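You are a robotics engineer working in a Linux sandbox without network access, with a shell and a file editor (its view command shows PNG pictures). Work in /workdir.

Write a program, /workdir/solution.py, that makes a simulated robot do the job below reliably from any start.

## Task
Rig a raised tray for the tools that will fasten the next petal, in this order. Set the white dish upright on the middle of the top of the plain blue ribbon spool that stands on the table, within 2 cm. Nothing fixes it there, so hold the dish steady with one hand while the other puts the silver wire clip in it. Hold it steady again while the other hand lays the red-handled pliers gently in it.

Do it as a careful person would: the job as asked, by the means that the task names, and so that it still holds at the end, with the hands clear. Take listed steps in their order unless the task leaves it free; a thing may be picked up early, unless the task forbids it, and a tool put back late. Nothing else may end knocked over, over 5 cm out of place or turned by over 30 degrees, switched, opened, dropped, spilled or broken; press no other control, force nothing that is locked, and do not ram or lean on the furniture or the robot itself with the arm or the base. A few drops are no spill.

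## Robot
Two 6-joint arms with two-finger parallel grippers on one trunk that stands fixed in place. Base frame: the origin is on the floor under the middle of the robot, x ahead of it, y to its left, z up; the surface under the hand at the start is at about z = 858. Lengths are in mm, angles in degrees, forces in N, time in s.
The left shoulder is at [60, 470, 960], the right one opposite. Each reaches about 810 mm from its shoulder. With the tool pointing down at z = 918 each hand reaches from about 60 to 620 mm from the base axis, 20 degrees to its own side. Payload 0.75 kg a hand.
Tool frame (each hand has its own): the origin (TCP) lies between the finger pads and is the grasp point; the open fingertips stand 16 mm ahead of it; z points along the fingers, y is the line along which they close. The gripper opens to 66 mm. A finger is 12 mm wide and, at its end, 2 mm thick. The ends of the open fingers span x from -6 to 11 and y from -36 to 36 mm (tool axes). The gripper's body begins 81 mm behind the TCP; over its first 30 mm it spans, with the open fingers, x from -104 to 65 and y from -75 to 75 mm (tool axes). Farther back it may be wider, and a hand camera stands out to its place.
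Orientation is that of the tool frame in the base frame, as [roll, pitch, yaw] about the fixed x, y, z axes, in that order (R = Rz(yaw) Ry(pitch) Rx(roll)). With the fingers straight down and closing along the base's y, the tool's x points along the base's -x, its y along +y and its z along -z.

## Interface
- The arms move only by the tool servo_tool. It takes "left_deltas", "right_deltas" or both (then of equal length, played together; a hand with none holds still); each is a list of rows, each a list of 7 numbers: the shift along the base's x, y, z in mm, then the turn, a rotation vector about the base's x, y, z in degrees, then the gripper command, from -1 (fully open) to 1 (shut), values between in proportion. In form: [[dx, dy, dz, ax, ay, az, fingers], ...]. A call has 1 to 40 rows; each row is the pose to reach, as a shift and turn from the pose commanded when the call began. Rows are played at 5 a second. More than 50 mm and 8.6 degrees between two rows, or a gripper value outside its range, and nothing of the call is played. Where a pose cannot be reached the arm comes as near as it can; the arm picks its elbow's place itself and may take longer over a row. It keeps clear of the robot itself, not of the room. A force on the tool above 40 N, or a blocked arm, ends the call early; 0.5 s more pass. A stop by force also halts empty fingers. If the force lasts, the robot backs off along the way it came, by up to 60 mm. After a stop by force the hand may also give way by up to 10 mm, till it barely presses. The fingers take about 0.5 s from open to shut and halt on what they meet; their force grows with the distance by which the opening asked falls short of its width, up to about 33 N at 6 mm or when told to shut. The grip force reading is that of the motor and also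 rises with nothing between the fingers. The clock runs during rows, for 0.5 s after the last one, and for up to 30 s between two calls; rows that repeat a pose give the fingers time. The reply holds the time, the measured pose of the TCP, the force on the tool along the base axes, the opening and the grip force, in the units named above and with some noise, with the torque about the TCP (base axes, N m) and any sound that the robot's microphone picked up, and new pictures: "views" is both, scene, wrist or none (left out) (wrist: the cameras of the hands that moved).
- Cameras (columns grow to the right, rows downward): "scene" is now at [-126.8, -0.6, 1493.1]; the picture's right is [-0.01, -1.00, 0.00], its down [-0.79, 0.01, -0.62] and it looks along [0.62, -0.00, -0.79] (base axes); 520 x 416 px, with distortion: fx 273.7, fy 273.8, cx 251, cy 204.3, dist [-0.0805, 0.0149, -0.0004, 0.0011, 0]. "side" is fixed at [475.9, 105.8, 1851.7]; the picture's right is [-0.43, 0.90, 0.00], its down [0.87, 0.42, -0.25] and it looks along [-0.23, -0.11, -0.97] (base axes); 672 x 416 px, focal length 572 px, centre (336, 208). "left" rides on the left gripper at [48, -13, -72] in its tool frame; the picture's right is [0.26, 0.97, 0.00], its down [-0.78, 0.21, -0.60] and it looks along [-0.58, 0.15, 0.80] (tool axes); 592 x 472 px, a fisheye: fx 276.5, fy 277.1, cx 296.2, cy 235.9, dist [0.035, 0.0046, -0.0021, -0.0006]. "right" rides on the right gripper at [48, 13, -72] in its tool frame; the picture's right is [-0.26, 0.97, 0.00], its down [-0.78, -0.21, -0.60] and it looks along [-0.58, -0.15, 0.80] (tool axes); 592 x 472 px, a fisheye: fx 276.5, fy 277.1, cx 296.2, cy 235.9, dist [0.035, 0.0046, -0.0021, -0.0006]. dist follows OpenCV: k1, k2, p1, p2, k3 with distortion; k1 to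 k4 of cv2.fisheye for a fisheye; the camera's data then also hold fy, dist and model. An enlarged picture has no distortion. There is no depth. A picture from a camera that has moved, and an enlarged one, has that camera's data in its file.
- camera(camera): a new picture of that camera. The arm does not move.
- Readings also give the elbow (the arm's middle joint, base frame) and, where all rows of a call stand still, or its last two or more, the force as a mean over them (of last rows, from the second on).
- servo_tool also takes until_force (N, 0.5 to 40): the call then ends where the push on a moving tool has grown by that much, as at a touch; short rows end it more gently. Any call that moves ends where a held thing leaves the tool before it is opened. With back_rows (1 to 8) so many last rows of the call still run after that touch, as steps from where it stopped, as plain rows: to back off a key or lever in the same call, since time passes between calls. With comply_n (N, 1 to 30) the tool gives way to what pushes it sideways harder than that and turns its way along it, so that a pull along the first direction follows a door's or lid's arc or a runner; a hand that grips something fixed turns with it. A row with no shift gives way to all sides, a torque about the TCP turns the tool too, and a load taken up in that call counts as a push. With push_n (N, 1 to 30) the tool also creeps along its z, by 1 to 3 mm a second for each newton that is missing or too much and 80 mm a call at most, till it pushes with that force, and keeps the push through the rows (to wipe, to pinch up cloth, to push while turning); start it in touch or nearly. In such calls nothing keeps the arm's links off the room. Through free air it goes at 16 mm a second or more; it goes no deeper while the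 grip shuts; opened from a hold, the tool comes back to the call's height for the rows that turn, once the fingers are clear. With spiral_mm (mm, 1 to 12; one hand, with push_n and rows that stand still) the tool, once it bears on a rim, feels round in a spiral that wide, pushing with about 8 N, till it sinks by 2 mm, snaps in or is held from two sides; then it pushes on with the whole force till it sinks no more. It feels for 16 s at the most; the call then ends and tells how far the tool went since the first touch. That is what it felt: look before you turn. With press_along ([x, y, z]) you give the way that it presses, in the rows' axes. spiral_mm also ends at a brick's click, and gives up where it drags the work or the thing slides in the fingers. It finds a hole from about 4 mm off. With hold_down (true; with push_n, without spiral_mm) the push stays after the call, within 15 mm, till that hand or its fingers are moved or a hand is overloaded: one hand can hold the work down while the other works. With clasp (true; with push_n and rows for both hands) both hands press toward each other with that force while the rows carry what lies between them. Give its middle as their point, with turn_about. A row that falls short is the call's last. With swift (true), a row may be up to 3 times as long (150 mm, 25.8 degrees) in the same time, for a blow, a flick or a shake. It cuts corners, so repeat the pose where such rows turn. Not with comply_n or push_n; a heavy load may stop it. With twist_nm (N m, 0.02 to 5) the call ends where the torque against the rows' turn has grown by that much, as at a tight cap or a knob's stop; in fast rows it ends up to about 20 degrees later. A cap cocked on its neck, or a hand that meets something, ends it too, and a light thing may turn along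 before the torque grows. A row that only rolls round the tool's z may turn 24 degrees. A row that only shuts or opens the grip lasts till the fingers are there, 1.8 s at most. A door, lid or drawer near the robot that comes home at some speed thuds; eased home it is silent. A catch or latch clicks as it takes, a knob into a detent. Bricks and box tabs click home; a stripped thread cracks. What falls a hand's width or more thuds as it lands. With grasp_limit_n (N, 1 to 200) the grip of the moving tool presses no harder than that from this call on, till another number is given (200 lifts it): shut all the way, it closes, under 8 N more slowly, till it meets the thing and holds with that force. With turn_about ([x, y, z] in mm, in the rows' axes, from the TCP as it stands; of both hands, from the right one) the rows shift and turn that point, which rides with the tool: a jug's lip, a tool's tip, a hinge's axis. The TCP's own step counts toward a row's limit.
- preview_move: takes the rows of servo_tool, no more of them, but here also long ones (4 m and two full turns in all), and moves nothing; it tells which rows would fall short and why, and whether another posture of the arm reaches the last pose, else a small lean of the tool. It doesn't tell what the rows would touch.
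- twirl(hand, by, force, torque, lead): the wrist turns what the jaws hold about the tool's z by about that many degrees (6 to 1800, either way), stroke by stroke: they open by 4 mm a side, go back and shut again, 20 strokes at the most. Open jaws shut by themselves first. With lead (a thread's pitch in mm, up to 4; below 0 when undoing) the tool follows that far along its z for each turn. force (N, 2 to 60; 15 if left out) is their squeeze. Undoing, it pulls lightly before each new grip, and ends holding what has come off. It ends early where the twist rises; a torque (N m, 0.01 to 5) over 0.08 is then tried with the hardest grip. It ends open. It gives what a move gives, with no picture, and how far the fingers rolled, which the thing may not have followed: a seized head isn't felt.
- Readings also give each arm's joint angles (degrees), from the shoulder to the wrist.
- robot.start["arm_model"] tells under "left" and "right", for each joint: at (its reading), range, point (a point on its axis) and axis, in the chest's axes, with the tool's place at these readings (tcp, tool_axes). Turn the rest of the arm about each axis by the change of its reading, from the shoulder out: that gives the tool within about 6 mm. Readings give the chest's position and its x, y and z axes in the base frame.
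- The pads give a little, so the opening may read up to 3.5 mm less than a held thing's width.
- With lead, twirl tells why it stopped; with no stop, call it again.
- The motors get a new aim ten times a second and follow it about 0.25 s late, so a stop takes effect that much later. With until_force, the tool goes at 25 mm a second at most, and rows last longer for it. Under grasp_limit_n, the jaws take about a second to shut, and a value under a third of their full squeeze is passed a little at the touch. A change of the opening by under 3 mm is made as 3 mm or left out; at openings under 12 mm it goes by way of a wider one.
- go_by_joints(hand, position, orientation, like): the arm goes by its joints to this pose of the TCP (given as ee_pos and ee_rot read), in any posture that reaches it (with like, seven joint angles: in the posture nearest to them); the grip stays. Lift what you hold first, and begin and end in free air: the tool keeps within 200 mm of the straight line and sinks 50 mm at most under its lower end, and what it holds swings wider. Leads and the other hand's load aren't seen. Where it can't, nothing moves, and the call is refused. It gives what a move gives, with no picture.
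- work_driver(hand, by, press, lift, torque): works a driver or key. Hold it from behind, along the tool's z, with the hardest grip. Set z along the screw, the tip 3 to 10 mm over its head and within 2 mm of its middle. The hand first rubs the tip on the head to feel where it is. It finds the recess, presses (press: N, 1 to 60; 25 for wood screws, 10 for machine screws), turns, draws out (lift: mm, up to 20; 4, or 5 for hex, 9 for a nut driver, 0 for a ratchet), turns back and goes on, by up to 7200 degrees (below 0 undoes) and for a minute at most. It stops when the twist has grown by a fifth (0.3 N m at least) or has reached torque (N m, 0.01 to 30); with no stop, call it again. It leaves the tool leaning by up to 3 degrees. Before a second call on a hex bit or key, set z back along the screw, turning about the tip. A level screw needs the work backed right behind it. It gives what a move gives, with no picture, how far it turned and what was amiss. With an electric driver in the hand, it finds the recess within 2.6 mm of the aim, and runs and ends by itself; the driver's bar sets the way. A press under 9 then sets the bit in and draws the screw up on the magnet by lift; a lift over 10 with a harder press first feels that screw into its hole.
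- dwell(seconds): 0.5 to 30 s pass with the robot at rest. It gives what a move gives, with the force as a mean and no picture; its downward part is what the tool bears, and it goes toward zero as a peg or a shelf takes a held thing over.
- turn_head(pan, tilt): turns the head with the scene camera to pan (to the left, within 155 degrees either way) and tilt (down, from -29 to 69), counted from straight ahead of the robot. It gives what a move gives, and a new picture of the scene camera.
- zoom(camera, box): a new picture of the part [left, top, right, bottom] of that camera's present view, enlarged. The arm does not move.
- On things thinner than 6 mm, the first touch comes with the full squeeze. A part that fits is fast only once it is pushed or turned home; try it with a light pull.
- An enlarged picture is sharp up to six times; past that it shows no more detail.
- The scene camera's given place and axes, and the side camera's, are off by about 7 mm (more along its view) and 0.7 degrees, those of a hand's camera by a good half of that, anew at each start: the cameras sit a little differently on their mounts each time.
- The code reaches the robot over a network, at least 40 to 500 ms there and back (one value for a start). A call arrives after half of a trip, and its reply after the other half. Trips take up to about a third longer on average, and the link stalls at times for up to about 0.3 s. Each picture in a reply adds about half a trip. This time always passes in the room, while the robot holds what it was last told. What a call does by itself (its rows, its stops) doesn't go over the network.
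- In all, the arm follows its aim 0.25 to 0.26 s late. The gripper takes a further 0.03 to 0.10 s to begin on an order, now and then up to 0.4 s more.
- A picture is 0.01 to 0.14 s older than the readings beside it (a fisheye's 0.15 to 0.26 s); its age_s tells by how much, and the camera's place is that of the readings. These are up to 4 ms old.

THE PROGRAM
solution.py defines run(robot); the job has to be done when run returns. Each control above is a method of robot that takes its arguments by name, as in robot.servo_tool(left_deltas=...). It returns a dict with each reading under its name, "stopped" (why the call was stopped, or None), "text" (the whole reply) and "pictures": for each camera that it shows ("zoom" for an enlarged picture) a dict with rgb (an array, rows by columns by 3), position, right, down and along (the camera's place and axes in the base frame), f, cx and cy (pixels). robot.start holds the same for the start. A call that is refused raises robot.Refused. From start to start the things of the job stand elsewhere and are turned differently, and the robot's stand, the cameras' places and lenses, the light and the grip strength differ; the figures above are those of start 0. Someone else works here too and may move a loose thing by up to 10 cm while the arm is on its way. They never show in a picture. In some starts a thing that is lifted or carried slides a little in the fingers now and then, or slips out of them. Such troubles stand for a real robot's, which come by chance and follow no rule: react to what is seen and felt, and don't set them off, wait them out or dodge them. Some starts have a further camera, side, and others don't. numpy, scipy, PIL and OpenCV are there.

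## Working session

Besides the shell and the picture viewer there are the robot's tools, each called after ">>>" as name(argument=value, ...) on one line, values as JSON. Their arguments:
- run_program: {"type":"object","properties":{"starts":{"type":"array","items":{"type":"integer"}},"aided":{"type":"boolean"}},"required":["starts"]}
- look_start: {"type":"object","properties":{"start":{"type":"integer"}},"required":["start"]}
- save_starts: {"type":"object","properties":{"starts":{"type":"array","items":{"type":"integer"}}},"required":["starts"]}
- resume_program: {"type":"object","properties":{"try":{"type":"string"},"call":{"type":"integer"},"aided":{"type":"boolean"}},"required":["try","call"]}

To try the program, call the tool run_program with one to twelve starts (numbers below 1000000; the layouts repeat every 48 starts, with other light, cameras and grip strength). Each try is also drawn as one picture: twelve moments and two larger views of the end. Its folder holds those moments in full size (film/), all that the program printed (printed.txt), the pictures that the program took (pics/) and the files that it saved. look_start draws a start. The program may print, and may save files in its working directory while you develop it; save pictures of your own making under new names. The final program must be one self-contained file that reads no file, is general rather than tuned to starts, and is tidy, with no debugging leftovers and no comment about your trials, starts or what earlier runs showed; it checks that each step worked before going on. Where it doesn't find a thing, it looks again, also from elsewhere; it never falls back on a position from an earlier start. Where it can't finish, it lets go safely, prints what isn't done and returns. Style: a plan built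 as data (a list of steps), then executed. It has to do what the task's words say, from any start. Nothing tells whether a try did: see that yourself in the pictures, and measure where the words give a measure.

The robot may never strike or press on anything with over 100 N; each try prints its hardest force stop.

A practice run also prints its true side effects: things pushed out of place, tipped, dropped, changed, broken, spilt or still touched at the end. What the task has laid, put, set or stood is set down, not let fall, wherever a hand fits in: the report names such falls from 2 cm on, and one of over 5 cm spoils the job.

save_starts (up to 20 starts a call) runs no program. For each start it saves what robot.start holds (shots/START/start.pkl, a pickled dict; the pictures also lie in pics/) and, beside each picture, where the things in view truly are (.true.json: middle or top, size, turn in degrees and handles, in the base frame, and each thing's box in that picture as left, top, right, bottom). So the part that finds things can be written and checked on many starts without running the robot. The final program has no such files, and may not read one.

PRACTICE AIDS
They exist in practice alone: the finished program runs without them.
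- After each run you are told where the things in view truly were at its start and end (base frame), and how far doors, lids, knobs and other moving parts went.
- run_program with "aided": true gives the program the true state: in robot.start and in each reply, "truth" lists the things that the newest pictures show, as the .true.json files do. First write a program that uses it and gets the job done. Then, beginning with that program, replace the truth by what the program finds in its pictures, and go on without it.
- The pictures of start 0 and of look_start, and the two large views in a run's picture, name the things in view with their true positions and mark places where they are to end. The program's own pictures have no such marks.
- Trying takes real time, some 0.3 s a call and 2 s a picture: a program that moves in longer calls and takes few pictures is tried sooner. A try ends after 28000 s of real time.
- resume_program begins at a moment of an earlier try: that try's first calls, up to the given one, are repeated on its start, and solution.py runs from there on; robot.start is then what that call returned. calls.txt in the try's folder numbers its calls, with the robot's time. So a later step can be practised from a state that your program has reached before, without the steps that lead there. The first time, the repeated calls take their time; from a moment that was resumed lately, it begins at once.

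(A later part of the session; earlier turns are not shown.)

```bash
cd /workdir; cut -c1-230 runs/013_start0/dev.txt | grep -v outline | head -330
```

```text
  0     0 > survey
  1     3       TRUE dish (377.0, -199.0, 875.0) -129.0 0
  1     3       TRUE spool (367.0, 39.0, 892.0) -179.0 0
  1     3       TRUE clip (250.0, 215.0, 863.0) 33.0 0
  1     3       TRUE pliers (367.0, 313.0, 864.0) 98.0 0
  1     3     move left by 167/1 to [ 270.  430. 1088.] err [-1.2  2.6  3.1] 0.3 ease 51 w 66.0
  2     9     move right by 396/1 to [ 270. -430. 1088.] err [-1.2 -1.3  7.5] 1.5 ease 51 w 66.0
  6    11     find_bare_spool = <[372.1  40.  874.8] y0 t0.7> 
  6    11     find_dish = <[ 394.4 -196.   861.2] y0 t0.8> 
  6    11   spool <[385.6  41.1 858. ] y0 t0.0> dish <[ 394.4 -196.   858. ] y0 t0.0> off 237.3 head [ 13.5   1.1 -16.8]
  6    11 > gauge_hands
  7    19     move left by 354/60 to [ 385.7  107.1 1016.9] err [  0.1  -0.8 -10. ] 1.4 ease 57 w 66.0
  8    19     look left <[ 385.8  106.3 1006.9] y127 t151.3> w 66.0
  9    22     move left by 80/1 to [ 322.    58.7 1016.9] err [ 1.1 -0.6 -0. ] 0.2 ease 57 w 66.0
 10    22     look left <[ 323.1   58.1 1016.9] y127 t149.9> w 66.0
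 10    22     finger_offset = [-3.1  0.2  0.2] 
 10    22     find_bare_spool = <[366.4  29.4 863.4] y-0 t2.2> 
 10    22     find_bare_spool = <[363.8  28.4 862. ] y-0 t2.7> 
 10    22     correct left seen-true [-21.8 -12.6   4. ] tilt 2.7 now [20.8  5.9 -3.2] [ 2.6 -0.5 -0.7]
 11    29     move left by 381/61 to [ 270.  430. 1088.] err [-0.9 -0.4 11.8] 1.8 ease 48 w 66.0
 12    29     find_bare_spool = <[385.4  41.1 858.1] y0 t0.7> 
 13    36     move right by 433/64 to [ 391.   -24.7 1016.9] err [  2.8   2.3 -12.3] 0.9 ease 68 w 66.0
 14    36     look right <[ 393.8  -22.4 1004.6] y-122 t150.9> w 66.0
 15    40     move right by 82/1 to [ 323.5   18.3 1016.9] err [-0.3 -0.2 -0.9] 0.5 ease 68 w 66.0
 16    40     look right <[ 323.2   18.1 1016. ] y-122 t150.3> w 66.0
 16    40     finger_offset = [ 1.6 -2.9 -1. ] 
 16    40     find_bare_spool = <[373.4  42.  851.6] y0 t3.4> 
 16    40     find_bare_spool = <[373.   43.1 857.5] y0 t3.1> 
 16    40     correct right seen-true [-12.4   2.   -0.5] tilt 3.1 now [20.3 -4.7  2.3] [ 1.1  2.9 -0.5]
 17    48     move right by 455/63 to [ 270. -430. 1088.] err [-0.8 -0.8 15.2] 1.4 ease 54 w 66.0
 18    48     find_bare_spool = <[385.4  41.1 858.1] y0 t0.7> 
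 18    48 > take_dish
 18    48     plan_dish = Move(-2.4 right z=[-0.04, 0.4, -0.91] f0 goal=<[385.4  41.1 926. ] y0 t0.0> [276.0, 0.0, 0.0]) 
 18    48 > pinch_dish right (276.00, False, 0.00)
 20    56       TRUE dish (388.0, -248.0, 875.0) -130.0 0
 20    56     move right by 263/25 to [ 404.3 -266.   951.4] err [ 0.8  0.1 -3.2] 0.8 ease 79 w 28.0
 21    56     look right <[ 405.1 -265.8  948.1] y-175 t155.9> w 28.0
 21    56     find_dish = <[ 403.  -257.4  852.8] y-0 t3.7> 
 21    56 PRINT Trouble: the dish is not where it was.
 21    56 > let_go_safely
 21    56 > survey
 22    61     move right by 254/25 to [ 270. -430. 1088.] err [2.2 0.7 7.5] 1.1 ease 54 w 28.0
 26    63     find_dish = None 
 26    63     find_bare_spool = <[385.7  41.  857.9] y0 t0.7> 
 26    63     find_dish = <[ 406.4 -245.   861.3] y0 t0.9> 
 26    63   spool <[385.7  41.  858. ] y0 t0.0> dish <[ 406.4 -245.   858. ] y0 t0.0> off 286.8 head [ 13.5   1.1 -16.8]
 26    63 > gauge_hands
 26    63 > take_dish
 26    63     plan_dish = Move(-2.3 right z=[-0.04, 0.4, -0.91] f0 goal=<[385.7  41.  926. ] y0 t0.0> [276.0, 0.0, 0.0]) 
 26    63 > pinch_dish right (276.00, False, 0.00)
 27    71     move right by 234/24 to [ 416.3 -314.9  951.4] err [-1.4 -0.2 -7.6] 1.2 ease 85 w 28.0
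 28    71     look right <[ 414.9 -315.1  943.7] y-174 t156.0> w 28.0
 28    71     find_dish = <[ 402.5 -258.4  850.6] y-0 t3.9> 
 28    71     correct right seen-true [ 0.   0.  -7.4] tilt 3.9 now [16.  -9.3  7.2] [ 4.   0.2 -0.4]
 29    74     move right by 30/3 to [ 411.9 -323.9  919.3] err [-1.1 -0.4 -1.5] 0.2 ease 79 w 28.0
 30    74     look right <[ 410.8 -324.3  917.8] y-174 t156.0> w 28.0
 30    74     find_dish = <[ 401.9 -258.2  858.3] y-0 t0.3> 
 30    74     correct right seen-true [0.  0.  0.3] tilt 0.3 now [16.2 -9.2  7.1] [ 3.9  0.5 -0.4]
 31    77     move right by 9/0 to [ 410.9 -319.7  910.2] err [-0.3  0.8  1.3] 0.2 ease 75 w 28.0
 32    80     move right by 25/0 to [ 409.8 -310.   888.3] err [-0.6  0.2 -0.7] 0.3 ease 66 w 28.0
 33    89       TRUE dish (386.0, -249.0, 875.0) -126.0 1
 33    89     shut right 4.5 moved [-0.7  1.7 -0.6] force [1.9, 1.2, 6.9]
 34    91       TRUE dish (384.0, -250.0, 899.0) -125.0 2
 34    91     move right by 26/0 to [ 408.6 -308.1  913. ] err [0.2 0.1 0.2] 0.3 ease 74 w 4.3
 35    91       TRUE dish (385.0, -249.0, 899.0) -125.0 2
 35    91     look right <[ 408.8 -308.   913.2] y-174 t155.5> w 4.3
 35    91     follow_dish = <[ 398.3 -259.7  883.2] y0 t2.6> 
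 35    91     inhand [276.0, 0.0, 0.0] centre [ 2.  -3.7 -0.2] tilt [ 1.3 -2.6]
 35    91 > set_dish
 36    96       TRUE dish (379.0, -104.0, 894.0) -125.0 3
 36    96     move right by 150/1 to [ 402.9 -158.1  911.5] err [ 1.4 -2.2 -3.3] 0.8 ease 69 w 4.3
 37    99       TRUE dish (376.0, -100.0, 969.0) -124.0 2
 37    99     move right by 75/1 to [ 402.9 -158.1  982.7] err [ 0.   2.3 -1. ] 0.4 ease 92 w 4.3
 38   103       TRUE dish (370.0, 45.0, 965.0) -123.0 3
 38   103     move right by 148/1 to [397.   -8.2 981. ] err [ 0.6  0.  -3.8] 0.6 ease 50 w 4.3
 39   105       TRUE dish (369.0, 46.0, 963.0) -123.0 2
 39   105     move right by 1/1 to [397.   -8.2 976. ] err [-0.7  1.9 -2.2] 0.2 ease 51 w 4.3
 40   105     look right <[396.3  -6.3 973.8] y-174 t153.3> w 4.3
 40   105     follow_dish = <[385.1  42.7 945.4] y-0 t0.2> 
 40   105     inhand [276.0, 0.0, 0.0] centre [ 2.2 -3.6 -0.6] tilt [ 1.2 -2.8]
 40   105     find_covered_spool = None 
 41   107       TRUE dish (371.0, 46.0, 972.0) -123.0 2
 41   107     move right by 8/0 to [396.3  -6.3 981.4] err [ 1.5 -0.2  1.7] 0.3 ease 49 w 4.3
 42   114       TRUE dish (381.0, -249.0, 984.0) -124.0 1
 42   114     move right by 302/3 to [ 408.6 -308.1  984.9] err [-0.9  0.7 11.4] 1.4 ease 99 w 4.3
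 43   117       TRUE dish (383.0, -251.0, 897.0) -125.0 3
 43   117     move right by 83/1 to [ 408.6 -308.1  913. ] err [-1.7 -1.7 -1.4] 0.3 ease 74 w 4.3
 44   117     find_bare_spool = <[385.3  41.1 858.1] y0 t0.7> 
 45   122       TRUE dish (376.0, -104.0, 892.0) -125.0 3
 45   122     move right by 151/1 to [ 401.8 -158.9  909.8] err [-0.2 -0.9 -3.6] 0.8 ease 68 w 4.3
 46   125       TRUE dish (379.0, -104.0, 970.0) -124.0 2
 46   125     move right by 77/1 to [ 401.8 -158.9  983.1] err [ 3.4 -0.7 -0.6] 0.3 ease 92 w 4.3
 47   129       TRUE dish (372.0, 45.0, 964.0) -124.0 3
 47   129     move right by 152/1 to [396.6  -8.  981.3] err [ 2.3 -0.2 -5.8] 0.7 ease 50 w 4.3
 48   130       TRUE dish (369.0, 47.0, 963.0) -123.0 3
 48   130     move right by 2/1 to [396.6  -8.  976.3] err [-0.2  1.5 -1.7] 0.4 ease 52 w 4.3
 49   130     look right <[396.4  -6.5 974.6] y-174 t153.2> w 4.3
 49   130     follow_dish = <[384.8  43.3 946.2] y0 t0.3> 
 49   130     inhand [276.0, 0.0, 0.0] centre [ 1.4 -3.4 -0.7] tilt [ 1.2 -2.8]
 49   130     find_covered_spool = None 
 50   133       TRUE dish (368.0, 46.0, 969.0) -123.0 3
 50   133     move right by 7/0 to [396.4  -6.5 981.5] err [-0.7 -0.4 -1.5] 0.1 ease 48 w 4.3
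 51   140       TRUE dish (381.0, -249.0, 990.0) -124.0 1
 51   140     move right by 302/3 to [ 408.6 -308.1  985. ] err [-1.5  0.6 16.9] 1.6 ease 99 w 4.3
 52   143       TRUE dish (382.0, -250.0, 897.0) -125.0 3
 52   143     move right by 89/2 to [ 408.6 -308.1  913. ] err [-1.8 -0.6 -1.3] 0.3 ease 74 w 4.3
 53   143     find_bare_spool = <[385.3  41.1 858.1] y0 t0.7> 
 54   148       TRUE dish (378.0, -103.0, 892.0) -125.0 3
 54   148     move right by 150/1 to [ 401.7 -158.7  909.9] err [ 1.3 -1.  -4. ] 0.9 ease 69 w 4.3
 55   151       TRUE dish (377.0, -103.0, 970.0) -124.0 2
 55   151     move right by 77/1 to [ 401.7 -158.7  983.2] err [ 1.8 -0.7 -0.3] 0.3 ease 92 w 4.3
 56   155       TRUE dish (371.0, 43.0, 966.0) -123.0 3
 56   155     move right by 151/1 to [396.5  -8.8 981.4] err [ 1.8 -1.1 -4. ] 0.4 ease 51 w 4.3
 57   156       TRUE dish (370.0, 46.0, 964.0) -123.0 2
 57   156     move right by 2/0 to [396.5  -8.8 976.4] err [-0.   1.4 -0.8] 0.2 ease 53 w 4.3
 58   156       TRUE dish (369.0, 46.0, 964.0) -123.0 2
 58   156     look right <[396.5  -7.4 975.6] y-174 t153.3> w 4.3
 58   156     follow_dish = <[385.3  43.  946.7] y-0 t0.1> 
 58   156     inhand [276.0, 0.0, 0.0] centre [ 0.9 -3.5 -1.1] tilt [ 1.1 -2.8]
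 58   156     find_covered_spool = None 
 59   159       TRUE dish (369.0, 45.0, 968.0) -123.0 3
 59   159     move right by 6/0 to [396.5  -7.4 981.9] err [-0.6 -0.5 -2.1] 0.3 ease 50 w 4.3
 60   166       TRUE dish (380.0, -247.0, 985.0) -124.0 1
 60   166     move right by 301/2 to [ 408.6 -308.1  985.4] err [-1.9  2.1 12.4] 1.6 ease 99 w 4.3
 61   169       TRUE dish (383.0, -249.0, 898.0) -125.0 3
 61   169     move right by 85/2 to [ 408.6 -308.1  913. ] err [-2.   0.  -0.9] 0.1 ease 74 w 4.3
 62   169       TRUE dish (383.0, -249.0, 897.0) -125.0 3
 62   169     find_bare_spool = <[385.4  41.1 858.1] y0 t0.7> 
 62   169 PRINT Trouble: the spool is not under the dish.
 62   169 > let_go_safely
 63   172       TRUE dish (386.0, -267.0, 912.0) -125.0 3
 63   172     move right by 24/1 to [ 411.6 -326.9  926.6] err [-0.7  0.6  0.4] 0.3 ease 81 w 4.3
 63   172 > put_down right <[ 408.6 -308.1  887. ] y-174 t155.6>
 64   174       TRUE dish (385.0, -250.0, 900.0) -125.0 3
 64   174     move right by 22/1 to [ 408.6 -308.1  915. ] err [ 0.4 -0.6 -0.1] 0.5 ease 75 w 4.3
 65   176       TRUE dish (384.0, -249.0, 884.0) -125.0 3
 65   176     move right by 16/1 to [ 408.6 -308.1  899. ] err [-0.7  0.6 -0.8] 0.2 ease 69 w 4.3
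 66   179       TRUE dish (385.0, -249.0, 878.0) -125.0 3
 67   181       TRUE dish (385.0, -248.0, 875.0) -125.0 2
 68   184       TRUE dish (385.0, -249.0, 875.0) -125.0 1
 69   186       TRUE dish (385.0, -248.0, 875.0) -125.0 0
 69   186     feel right lim 30.0 drift [0.2 0.6] 0.0/6 5.7/6 9.3/6 11.0/7 11.5/8
 69   186     -> True
 71   193     move right by 39/0 to [ 407.9 -311.3  923.2] err [ 0.6 -1.3  1. ] 0.1 ease 78 w 25.3
 71   193 > survey
 72   198     move right by 245/25 to [ 270. -430. 1088.] err [2.2 0.6 4.2] 0.7 ease 51 w 25.3
 76   200     find_dish = None 
 76   200     find_bare_spool = <[385.7  41.1 857.9] y0 t0.7> 
 76   200     find_dish = <[ 402.9 -245.3  861. ] y0 t0.8> 
 76   200   spool <[385.7  41.1 858. ] y0 t0.0> dish <[ 402.9 -245.3  858. ] y0 t0.0> off 286.9 head [ 13.5   1.1 -16.8]
 76   200 > gauge_hands
 76   200 > take_dish
 76   200     plan_dish = Move(-2.3 right z=[-0.04, 0.4, -0.91] f0 goal=<[385.7  41.1 926. ] y0 t0.0> [276.0, 0.0, 0.0]) 
 76   200 > pinch_dish right (276.00, False, 0.00)
 78   209     move right by 231/24 to [ 412.7 -315.2  951.4] err [-1.  -1.4 -7.3] 1.1 ease 89 w 28.3
 79   209     look right <[ 411.8 -316.6  944.1] y-174 t156.3> w 28.3
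 79   209     find_dish = <[ 399.2 -258.2  857.7] y0 t0.0> 
 79   209     correct right seen-true [ 0.   0.  -0.3] tilt 0.0 now [16.2 -9.2  7.4] [ 3.9  0.5 -0.4]
 80   212     move right by 26/1 to [ 408.6 -323.7  919.3] err [-0.2  0.4  1.7] 0.3 ease 78 w 28.3
 81   212     look right <[ 408.4 -323.3  921.1] y-174 t155.7> w 28.3
 81   212     find_dish = <[ 398.1 -258.4  858.2] y0 t0.1> 
 81   212     correct right seen-true [0.  0.  0.2] tilt 0.1 now [16.2 -9.3  7.1] [ 4.   0.5 -0.4]
 82   216     move right by 11/0 to [ 407.1 -319.9  910.2] err [ 0.2  0.9 -0.2] 0.4 ease 74 w 28.3
 83   218     move right by 23/0 to [ 406.  -310.1  888.3] err [-1.   0.4  1.1] 0.3 ease 66 w 28.3
 84   227       TRUE dish (384.0, -250.0, 877.0) -124.0 4
 84   227     shut right 4.3 moved [-1.5  0.3 -2.7] force [2.0, -0.9, 5.2]
 85   230       TRUE dish (382.0, -249.0, 895.0) -123.0 4
 85   230     move right by 26/0 to [ 403.5 -309.5  912.7] err [-0.4  0.7 -1. ] 0.4 ease 74 w 2.9
 86   230     look right <[ 403.1 -308.8  911.7] y-174 t155.9> w 2.9
 86   230     follow_dish = <[ 396.1 -259.9  879.2] y0 t4.1> 
 86   230     inhand [276.0, 0.0, 0.0] centre [ 0.6  0.6 -2.4] tilt [ 0.9 -4.1]
 86   230 > set_dish
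 87   235       TRUE dish (377.0, -104.0, 889.0) -123.0 4
 87   235     move right by 150/2 to [ 398.  -159.3  908.8] err [ 0.5 -2.4 -4.5] 0.8 ease 67 w 2.8
 88   238       TRUE dish (376.0, -101.0, 969.0) -121.0 3
 88   238     move right by 80/1 to [ 398.  -159.3  984.8] err [ 1.4  1.2 -0.8] 0.6 ease 91 w 2.8
 89   242       TRUE dish (370.0, 45.0, 966.0) -122.0 3
 89   242     move right by 148/3 to [393.   -9.9 981.9] err [ 0.3  0.1 -3.6] 0.4 ease 57 w 2.8
 90   243       TRUE dish (369.0, 47.0, 965.0) -121.0 2
 90   243     move right by 1/0 to [393.   -9.9 976.9] err [-1.   2.4  0.3] 0.5 ease 59 w 2.8
 91   243     look right <[391.9  -7.6 977.3] y-174 t151.4> w 2.8
 91   243     follow_dish = <[384.5  42.  949.5] y0 t0.4> 
 91   243     inhand [276.0, 0.0, 0.0] centre [ 1.8  0.7 -1.6] tilt [ 0.7 -4.8]
 91   243     find_covered_spool = <[385.8  38.2 851.8] y-0 t1.3> 
 91   243     correct right seen-true [ 0.1 -2.9 -6.2] tilt 0.0 now [16.2 -6.4 13.3] [ 4.   0.5 -0.4]
 92   247       TRUE dish (370.0, 44.0, 947.0) -121.0 2
 92   247     move right by 18/0 to [392.7  -8.7 965.6] err [-0.1  0.6 -0.3] 0.3 ease 69 w 2.8
 93   247     look right <[392.7  -8.1 965.3] y-174 t151.1> w 2.8
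 93   247     follow_dish = <[385.3  41.5 937.7] y0 t0.2> 
 93   247     inhand [276.0, 0.0, 0.0] centre [ 2.   0.6 -1.6] tilt [ 0.5 -4.7]
 93   247     find_covered_spool = <[384.5  40.1 861.3] y-0 t1.5> 
 93   247     correct right seen-true [-1.2 -1.   3.3] tilt 0.0 now [17.4 -5.4  9.9] [ 4.   0.5 -0.4]
 94   249       TRUE dish (369.0, 42.0, 945.0) -122.0 2
 94   249     move right by 2/0 to [392.8  -8.5 960.8] err [-0.3 -0.7 -1.3] 0.3 ease 70 w 2.8
 95   252       TRUE dish (369.0, 43.0, 943.0) -122.0 1
 96   254       TRUE dish (369.0, 43.0, 944.0) -122.0 2
 96   254     feel right lim 22.0 drift [-0.2  1.1] 0.0/2 2.9/9 3.1/7
 96   254     -> True
 96   254 > release_dish
 97   257       TRUE dish (369.0, 44.0, 943.0) -122.0 0
 98   261     move right by 45/1 to [394.2 -29.1 992.7] err [1.5 0.4 5.7] 0.8 ease 78 w 18.8
 98   261 > survey
 99   268     move right by 430/31 to [ 270. -430. 1088.] err [ 0.3  1.6 19.1] 2.4 ease 52 w 18.8
103   269     find_dish = <[384.   46.3 927.3] y-0 t0.6> 
104   269     find_covered_spool = <[387.2  41.4 855.2] y0 t0.6> 
104   269   spool <[384.5  41.3 858. ] y0 t0.0> dish <[385.1  46.3 926. ] y0 t0.0> off 5.1 head [ 13.5   1.1 -16.8]
104   269 > choose_way clip
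104   269       match (<[390.  340.  864.5] y108 t0.0>, 0.65)
104   269     fit_pliers = (<[390.1 341.  864.5] y110 t0.0>, 0.84) 
104   269       match (<[268.  211.  863.5] y36 t0.0>, 0.51)/0.50 (<[245.  197.  863.5] y30 t0.0>, 0.25)/-0.03 (<[291.  227.  863.5] y-144 t0.0>, 0.24)/-0.09
104   269     find_clip = <[268.  211.  863.5] y36 t0.0> 
104   269     direct = Move(-2.5 left z=[-0.36, 0.0, -0.93] f0 goal=<[385.1  46.3 935.5] y60 t12.0> [204.0, 0.0, 0.0]) (8.6s)
104   269 > take_tool clip
106   290     move left by 273/43 to [273.2 214.7 938.1] err [  0.4  -0.8 -10. ] 1.6 ease 98 w 40.0
107   290     look left <[273.5 213.9 928.1] y-143 t157.8> w 40.0
107   290       match (<[273.  213.  863.5] y36 t0.0>, 0.38)/0.21 (<[296.  228.  863.5] y-150 t0.0>, 0.22)/-0.07 (<[250.  198.  863.5] y30 t0.0>, 0.17)/-0.02
107   290     sight <[273.  213.  863.5] y36 t0.0> shift [20.8  5.9 -3.2] miss [  5.4  -0.4 -55.   -1.   -1.2  -0.1]
108   294     move left by 26/2 to [278.2 216.7 903.1] err [-0.1  1.6 -0.5] 0.5 ease 86 w 40.0
109   294     look left <[278.  218.3 902.6] y-144 t158.7> w 40.0
109   294       match (<[274.  213.  863.5] y36 t0.0>, 0.39)/0.28 (<[297.  230.  863.5] y-144 t0.0>, 0.21)/-0.08 (<[251.  192.  863.5] y48 t0.0>, 0.19)/-0.06
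109   294     sight <[274.  213.  863.5] y36 t0.0> shift [20.8  5.9 -3.2] miss [ -0.   -1.9 -29.5  -0.4  -0.3  -0.1]
110   297     move left by 19/0 to [279.2 216.7 884.1] err [ 0.6 -0.1  0. ] 0.1 ease 80 w 40.0
114   307     feel left lim 28.0 drift [-0.3 -0.5] 0.0/6 5.6/6 9.7/7 12.5/9 12.5/8
114   307     -> True
115   307     look left <[279.4 216.1 873.1] y-144 t158.9> w 40.1
115   307       match (<[274.  213.  863.5] y36 t0.0>, 0.39)/0.18 (<[251.  198.  863.5] y30 t0.0>, 0.22)/0.02 (<[297.  230.  863.5] y-144 t0.0>, 0.20)/-0.11
115   307     sight <[274.  213.  863.5] y36 t0.0> shift [20.8  5.9 -1.7] miss [ 0.1  0.7  0.   0.2 -0.1 -0.1]
117   313     feel left lim 12.0 drift [0.  0.1] 0.0/12 0.0/11
117   313     -> True
118   316       TRUE clip (250.0, 215.0, 864.0) 33.0 0
118   316     shut left 9.2 moved [ 0.3 -0.8 -0.1] force [-0.7, 2.5, 10.4]
119   318       TRUE clip (254.0, 212.0, 895.0) 34.0 1
119   318     move left by 32/0 to [277.9 217.4 904.6] err [ 3.8 -2.7  0.5] 1.2 ease 87 w 9.2
120   318     look left <[281.7 214.7 905.1] y-144 t159.3> w 9.2
120   318 > hold_dish
120   318 > pinch_dish right (204.00, False, 0.00)
121   321       TRUE clip (255.0, 211.0, 896.0) 34.0 1
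122   328       TRUE clip (256.0, 211.0, 898.0) 34.0 2
122   328     move right by 457/70 to [ 321.6   15.3 1019.4] err [  3.3   1.3 -13.4] 2.1 ease 52 w 27.8
123   328     look right <[ 324.9   16.7 1005.9] y114 t156.9> w 27.8
123   328     find_dish = <[414.8  59.2 921. ] y0 t8.0> 
123   328 PRINT Trouble: the dish is not where it was.
123   328 > let_go_safely
123   328 > put_down left <[277.9 217.4 872.6] y-144 t158.8>
124   331       TRUE clip (248.0, 217.0, 888.0) 34.0 1
124   331     move left by 9/2 to [277.9 217.4 900.6] err [-2.6  2.  -3.4] 0.8 ease 86 w 9.2
125   333       TRUE clip (250.0, 215.0, 874.0) 34.0 0
125   333     move left by 13/1 to [277.9 217.4 884.6] err [-0.7 -0.1 -1.5] 0.5 ease 80 w 9.2
126   336       TRUE clip (249.0, 215.0, 869.0) 33.0 0
127   338       TRUE clip (249.0, 215.0, 864.0) 34.0 0
129   343     feel left lim 30.0 drift [-0.5  0.3] 0.0/7 4.7/6 10.3/7 10.5/9 10.5/9
129   343     -> True
130   348       TRUE clip (249.0, 215.0, 863.0) 34.0 0
131   351     move left by 39/0 to [279.9 219.6 912.3] err [ 2.  -1.6  2. ] 0.2 ease 91 w 31.2
131   351 > survey
132   356     move left by 274/42 to [ 270.  430. 1088.] err [-0.8 -1.4  3.3] 1.0 ease 48 w 31.2
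133   364     move right by 459/69 to [ 270. -430. 1088.] err [-0.4 -0.3 13.6] 2.5 ease 52 w 27.8
137   365     find_dish = <[383.9  46.3 927.4] y-0 t0.6> 
138   365     find_covered_spool = <[387.1  41.3 855.3] y0 t0.6> 
138   365   spool <[384.5  41.2 858. ] y0 t0.0> dish <[385.1  46.3 926. ] y0 t0.0> off 5.1 head [ 13.5   1.1 -16.8]
138   365 > choose_way clip
138   365       match (<[390.  340.  864.5] y108 t0.0>, 0.65)
138   365     fit_pliers = (<[390.  341.3 864.5] y110 t0.0>, 0.84) 
138   365       match (<[266.  211.  863.5] y36 t0.0>, 0.52)/0.50 (<[289.  227.  863.5] y-144 t0.0>, 0.25)/-0.09 (<[243.  197.  863.5] y30 t0.0>, 0.23)/0.01
138   365     find_clip = <[266.  211.  863.5] y36 t0.0> 
138   365     direct = Move(-2.5 left z=[-0.36, 0.0, -0.93] f0 goal=<[385.1  46.3 935.5] y60 t12.0> [204.0, 0.0, 0.0]) (9.4s)
138   365 > take_tool clip
140   387     move left by 266/42 to [271.2 214.7 938.1] err [ 0.4 -0.1 -6.3] 1.2 ease 97 w 40.2
141   387     look left <[271.5 214.6 931.8] y-144 t158.6> w 40.2
141   387       match (<[273.  214.  863.5] y36 t0.0>, 0.39)/0.25 (<[296.  231.  863.5] y-144 t0.0>, 0.21)/-0.08 (<[248.  198.  863.5] y30 t0.0>, 0.17)/-0.03
141   387     sight <[273.  214.  863.5] y36 t0.0> shift [20.8  5.9 -1.7] miss [  7.2  -1.4 -58.7  -1.1  -0.4   0.3]
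142   391     move left by 30/1 to [278.2 217.7 903.1] err [-1.   1.3 -0.3] 0.3 ease 86 w 40.2
143   391     look left <[277.1 219.  902.8] y-144 t159.1> w 40.2
143   391       match (<[272.  213.  863.5] y36 t0.0>, 0.41)/0.31 (<[295.  230.  863.5] y-144 t0.0>, 0.22)/-0.09 (<[249.  192.  863.5] y48 t0.0>, 0.21)/-0.03
143   391     sight <[272.  213.  863.5] y36 t0.0> shift [20.8  5.9 -1.7] miss [ -1.3  -1.9 -29.7  -0.2   0.1  -0.1]
144   394     move left by 19/0 to [277.2 216.7 884.1] err [-0.3  0.3  0.3] 0.2 ease 79 w 40.2
148   404     feel left lim 28.0 drift [-0.1 -0.6] 0.0/7 5.0/6 9.8/7 11.5/7 11.5/9
148   404     -> True
149   404     look left <[276.7 216.4 873.1] y-144 t158.7> w 40.3
149   404       match (<[272.  213.  863.5] y36 t0.0>, 0.41)/0.18 (<[249.  198.  863.5] y30 t0.0>, 0.24)/-0.02 (<[295.  230.  863.5] y-144 t0.0>, 0.22)/-0.12
149   404     sight <[272.  213.  863.5] y36 t0.0> shift [20.8  5.9 -1.5] miss [ 0.5  0.   0.   0.1 -0.3 -0.1]
151   410     feel left lim 12.0 drift [0.1 0. ] 0.0/10 0.0/10
151   410     -> True
152   413       TRUE clip (248.0, 216.0, 864.0) 33.0 0
152   413     shut left 9.3 moved [-0.3 -0.2  0. ] force [2.9, 1.8, 8.9]
153   416       TRUE clip (252.0, 213.0, 897.0) 33.0 1
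153   416     move left by 32/0 to [275.2 217.9 904.9] err [ 3.7 -2.4  2.1] 1.0 ease 87 w 9.3
154   416     look left <[278.9 215.5 907. ] y-144 t158.8> w 9.3
154   416 > hold_dish
154   416 > pinch_dish right (204.00, False, 0.00)
155   424       TRUE clip (253.0, 213.0, 899.0) 33.0 1
155   424     move right by 458/68 to [ 321.6   15.3 1019.4] err [  3.2   0.4 -12.3] 2.2 ease 52 w 27.8
156   424     look right <[ 324.8   15.8 1007. ] y114 t157.3> w 27.8
156   424     find_dish = <[388.8  50.8 939.9] y-0 t5.0> 
156   424     correct right seen-true [ 3.7  4.4 13.9] tilt 5.0 now [16.7 -4.5  1.2] [-0.4  3.  -0.5]
157   428       TRUE clip (253.0, 212.0, 900.0) 33.0 2
157   428     move right by 11/7 to [325.7  17.1 987.3] err [-0.9  0.  -1.5] 0.3 ease 43 w 27.8
158   428     look right <[324.8  17.2 985.8] y114 t156.3> w 27.8
158   428     find_dish = <[383.2  48.  926.5] y-0 t0.4> 
158   428     correct right seen-true [-1.9  1.6  0.5] tilt 0.4 now [18.2 -6.2  0.3] [-0.4  2.6 -0.5]
159   430     move right by 8/0 to [329.4  18.8 978.2] err [0.  0.  0.8] 0.2 ease 43 w 27.8
160   434     move right by 25/0 to [338.3  22.8 956.3] err [-0.7 -0.7  0.2] 0.3 ease 43 w 27.8
161   438       TRUE dish (368.0, 45.0, 943.0) -119.0 0
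161   438       TRUE clip (253.0, 212.0, 901.0) 33.0 2
161   438     shut right 3.9 moved [ 2.5 -0.7 -1.7] force [-3.5, -9.8, 0.3]
161   438 > lay_tool clip
162   440       TRUE clip (289.0, 156.0, 894.0) 42.0 4
162   440     move left by 69/10 to [317.9 157.3 911. ] err [-1.7  1.8 -7.2] 1.0 ease 96 w 9.3
163   444       TRUE clip (294.0, 151.0, 993.0) 42.0 3
163   444     move left by 100/1 to [ 317.9  157.3 1003.8] err [ 2.8 -2.9 -0.2] 0.2 ease 79 w 9.3
164   448       TRUE clip (360.0, 46.0, 989.0) 58.0 12
164   448     move left by 125/18 to [ 389.1   50.3 1004. ] err [-1.9 -0.5 -5.5] 0.5 ease 25 w 9.3
165   450       TRUE clip (363.0, 47.0, 985.0) 58.0 12
165   450     move left by 3/1 to [389.1  50.3 996.3] err [ 0.7  0.7 -1.8] 0.6 ease 28 w 9.3
166   450     look left <[389.8  50.9 994.5] y-115 t155.9> w 9.3
166   450     follow_dish = <[387.3  49.1 924.4] y-0 t1.7> 
166   450     correct left seen-true [ 2.2  2.7 -1.6] tilt 0.0 now [18.6  3.2  0.1] [ 2.6 -0.5 -0.7]
167   453       TRUE clip (365.0, 49.0, 961.0) 57.0 12
167   453     move left by 18/1 to [389.1  50.3 978.3] err [ 0.9 -0.1 -6. ] 0.7 ease 35 w 9.3
168   456       TRUE clip (364.0, 50.0, 945.0) 57.0 12
168   456     move left by 16/1 to [389.1  50.3 956.8] err [-0.1  1.1 -0.2] 0.2 ease 43 w 9.3
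169   458       TRUE clip (364.0, 50.0, 940.0) 57.0 11
170   461       TRUE clip (364.0, 50.0, 940.0) 57.0 10
170   461     feel left lim 24.0 drift [-0.3 -0.6] 0.0/2 4.7/7 4.9/8
170   461     -> True
171   463       TRUE clip (364.0, 50.0, 938.0) 58.0 0
172   467     move left by 36/2 to [389.1  50.3 989.3] err [ 1.2 -0.1 10.3] 1.2 ease 32 w 21.0
173   474     move left by 408/66 to [ 270.  430. 1088.] err [-0.3 -0.3 11.3] 1.8 ease 49 w 21.0
173   474 > release_dish
175   481     move right by 47/0 to [322.7  15.8 994.6] err [-0.4  0.5 -4.1] 0.5 ease 44 w 18.8
```

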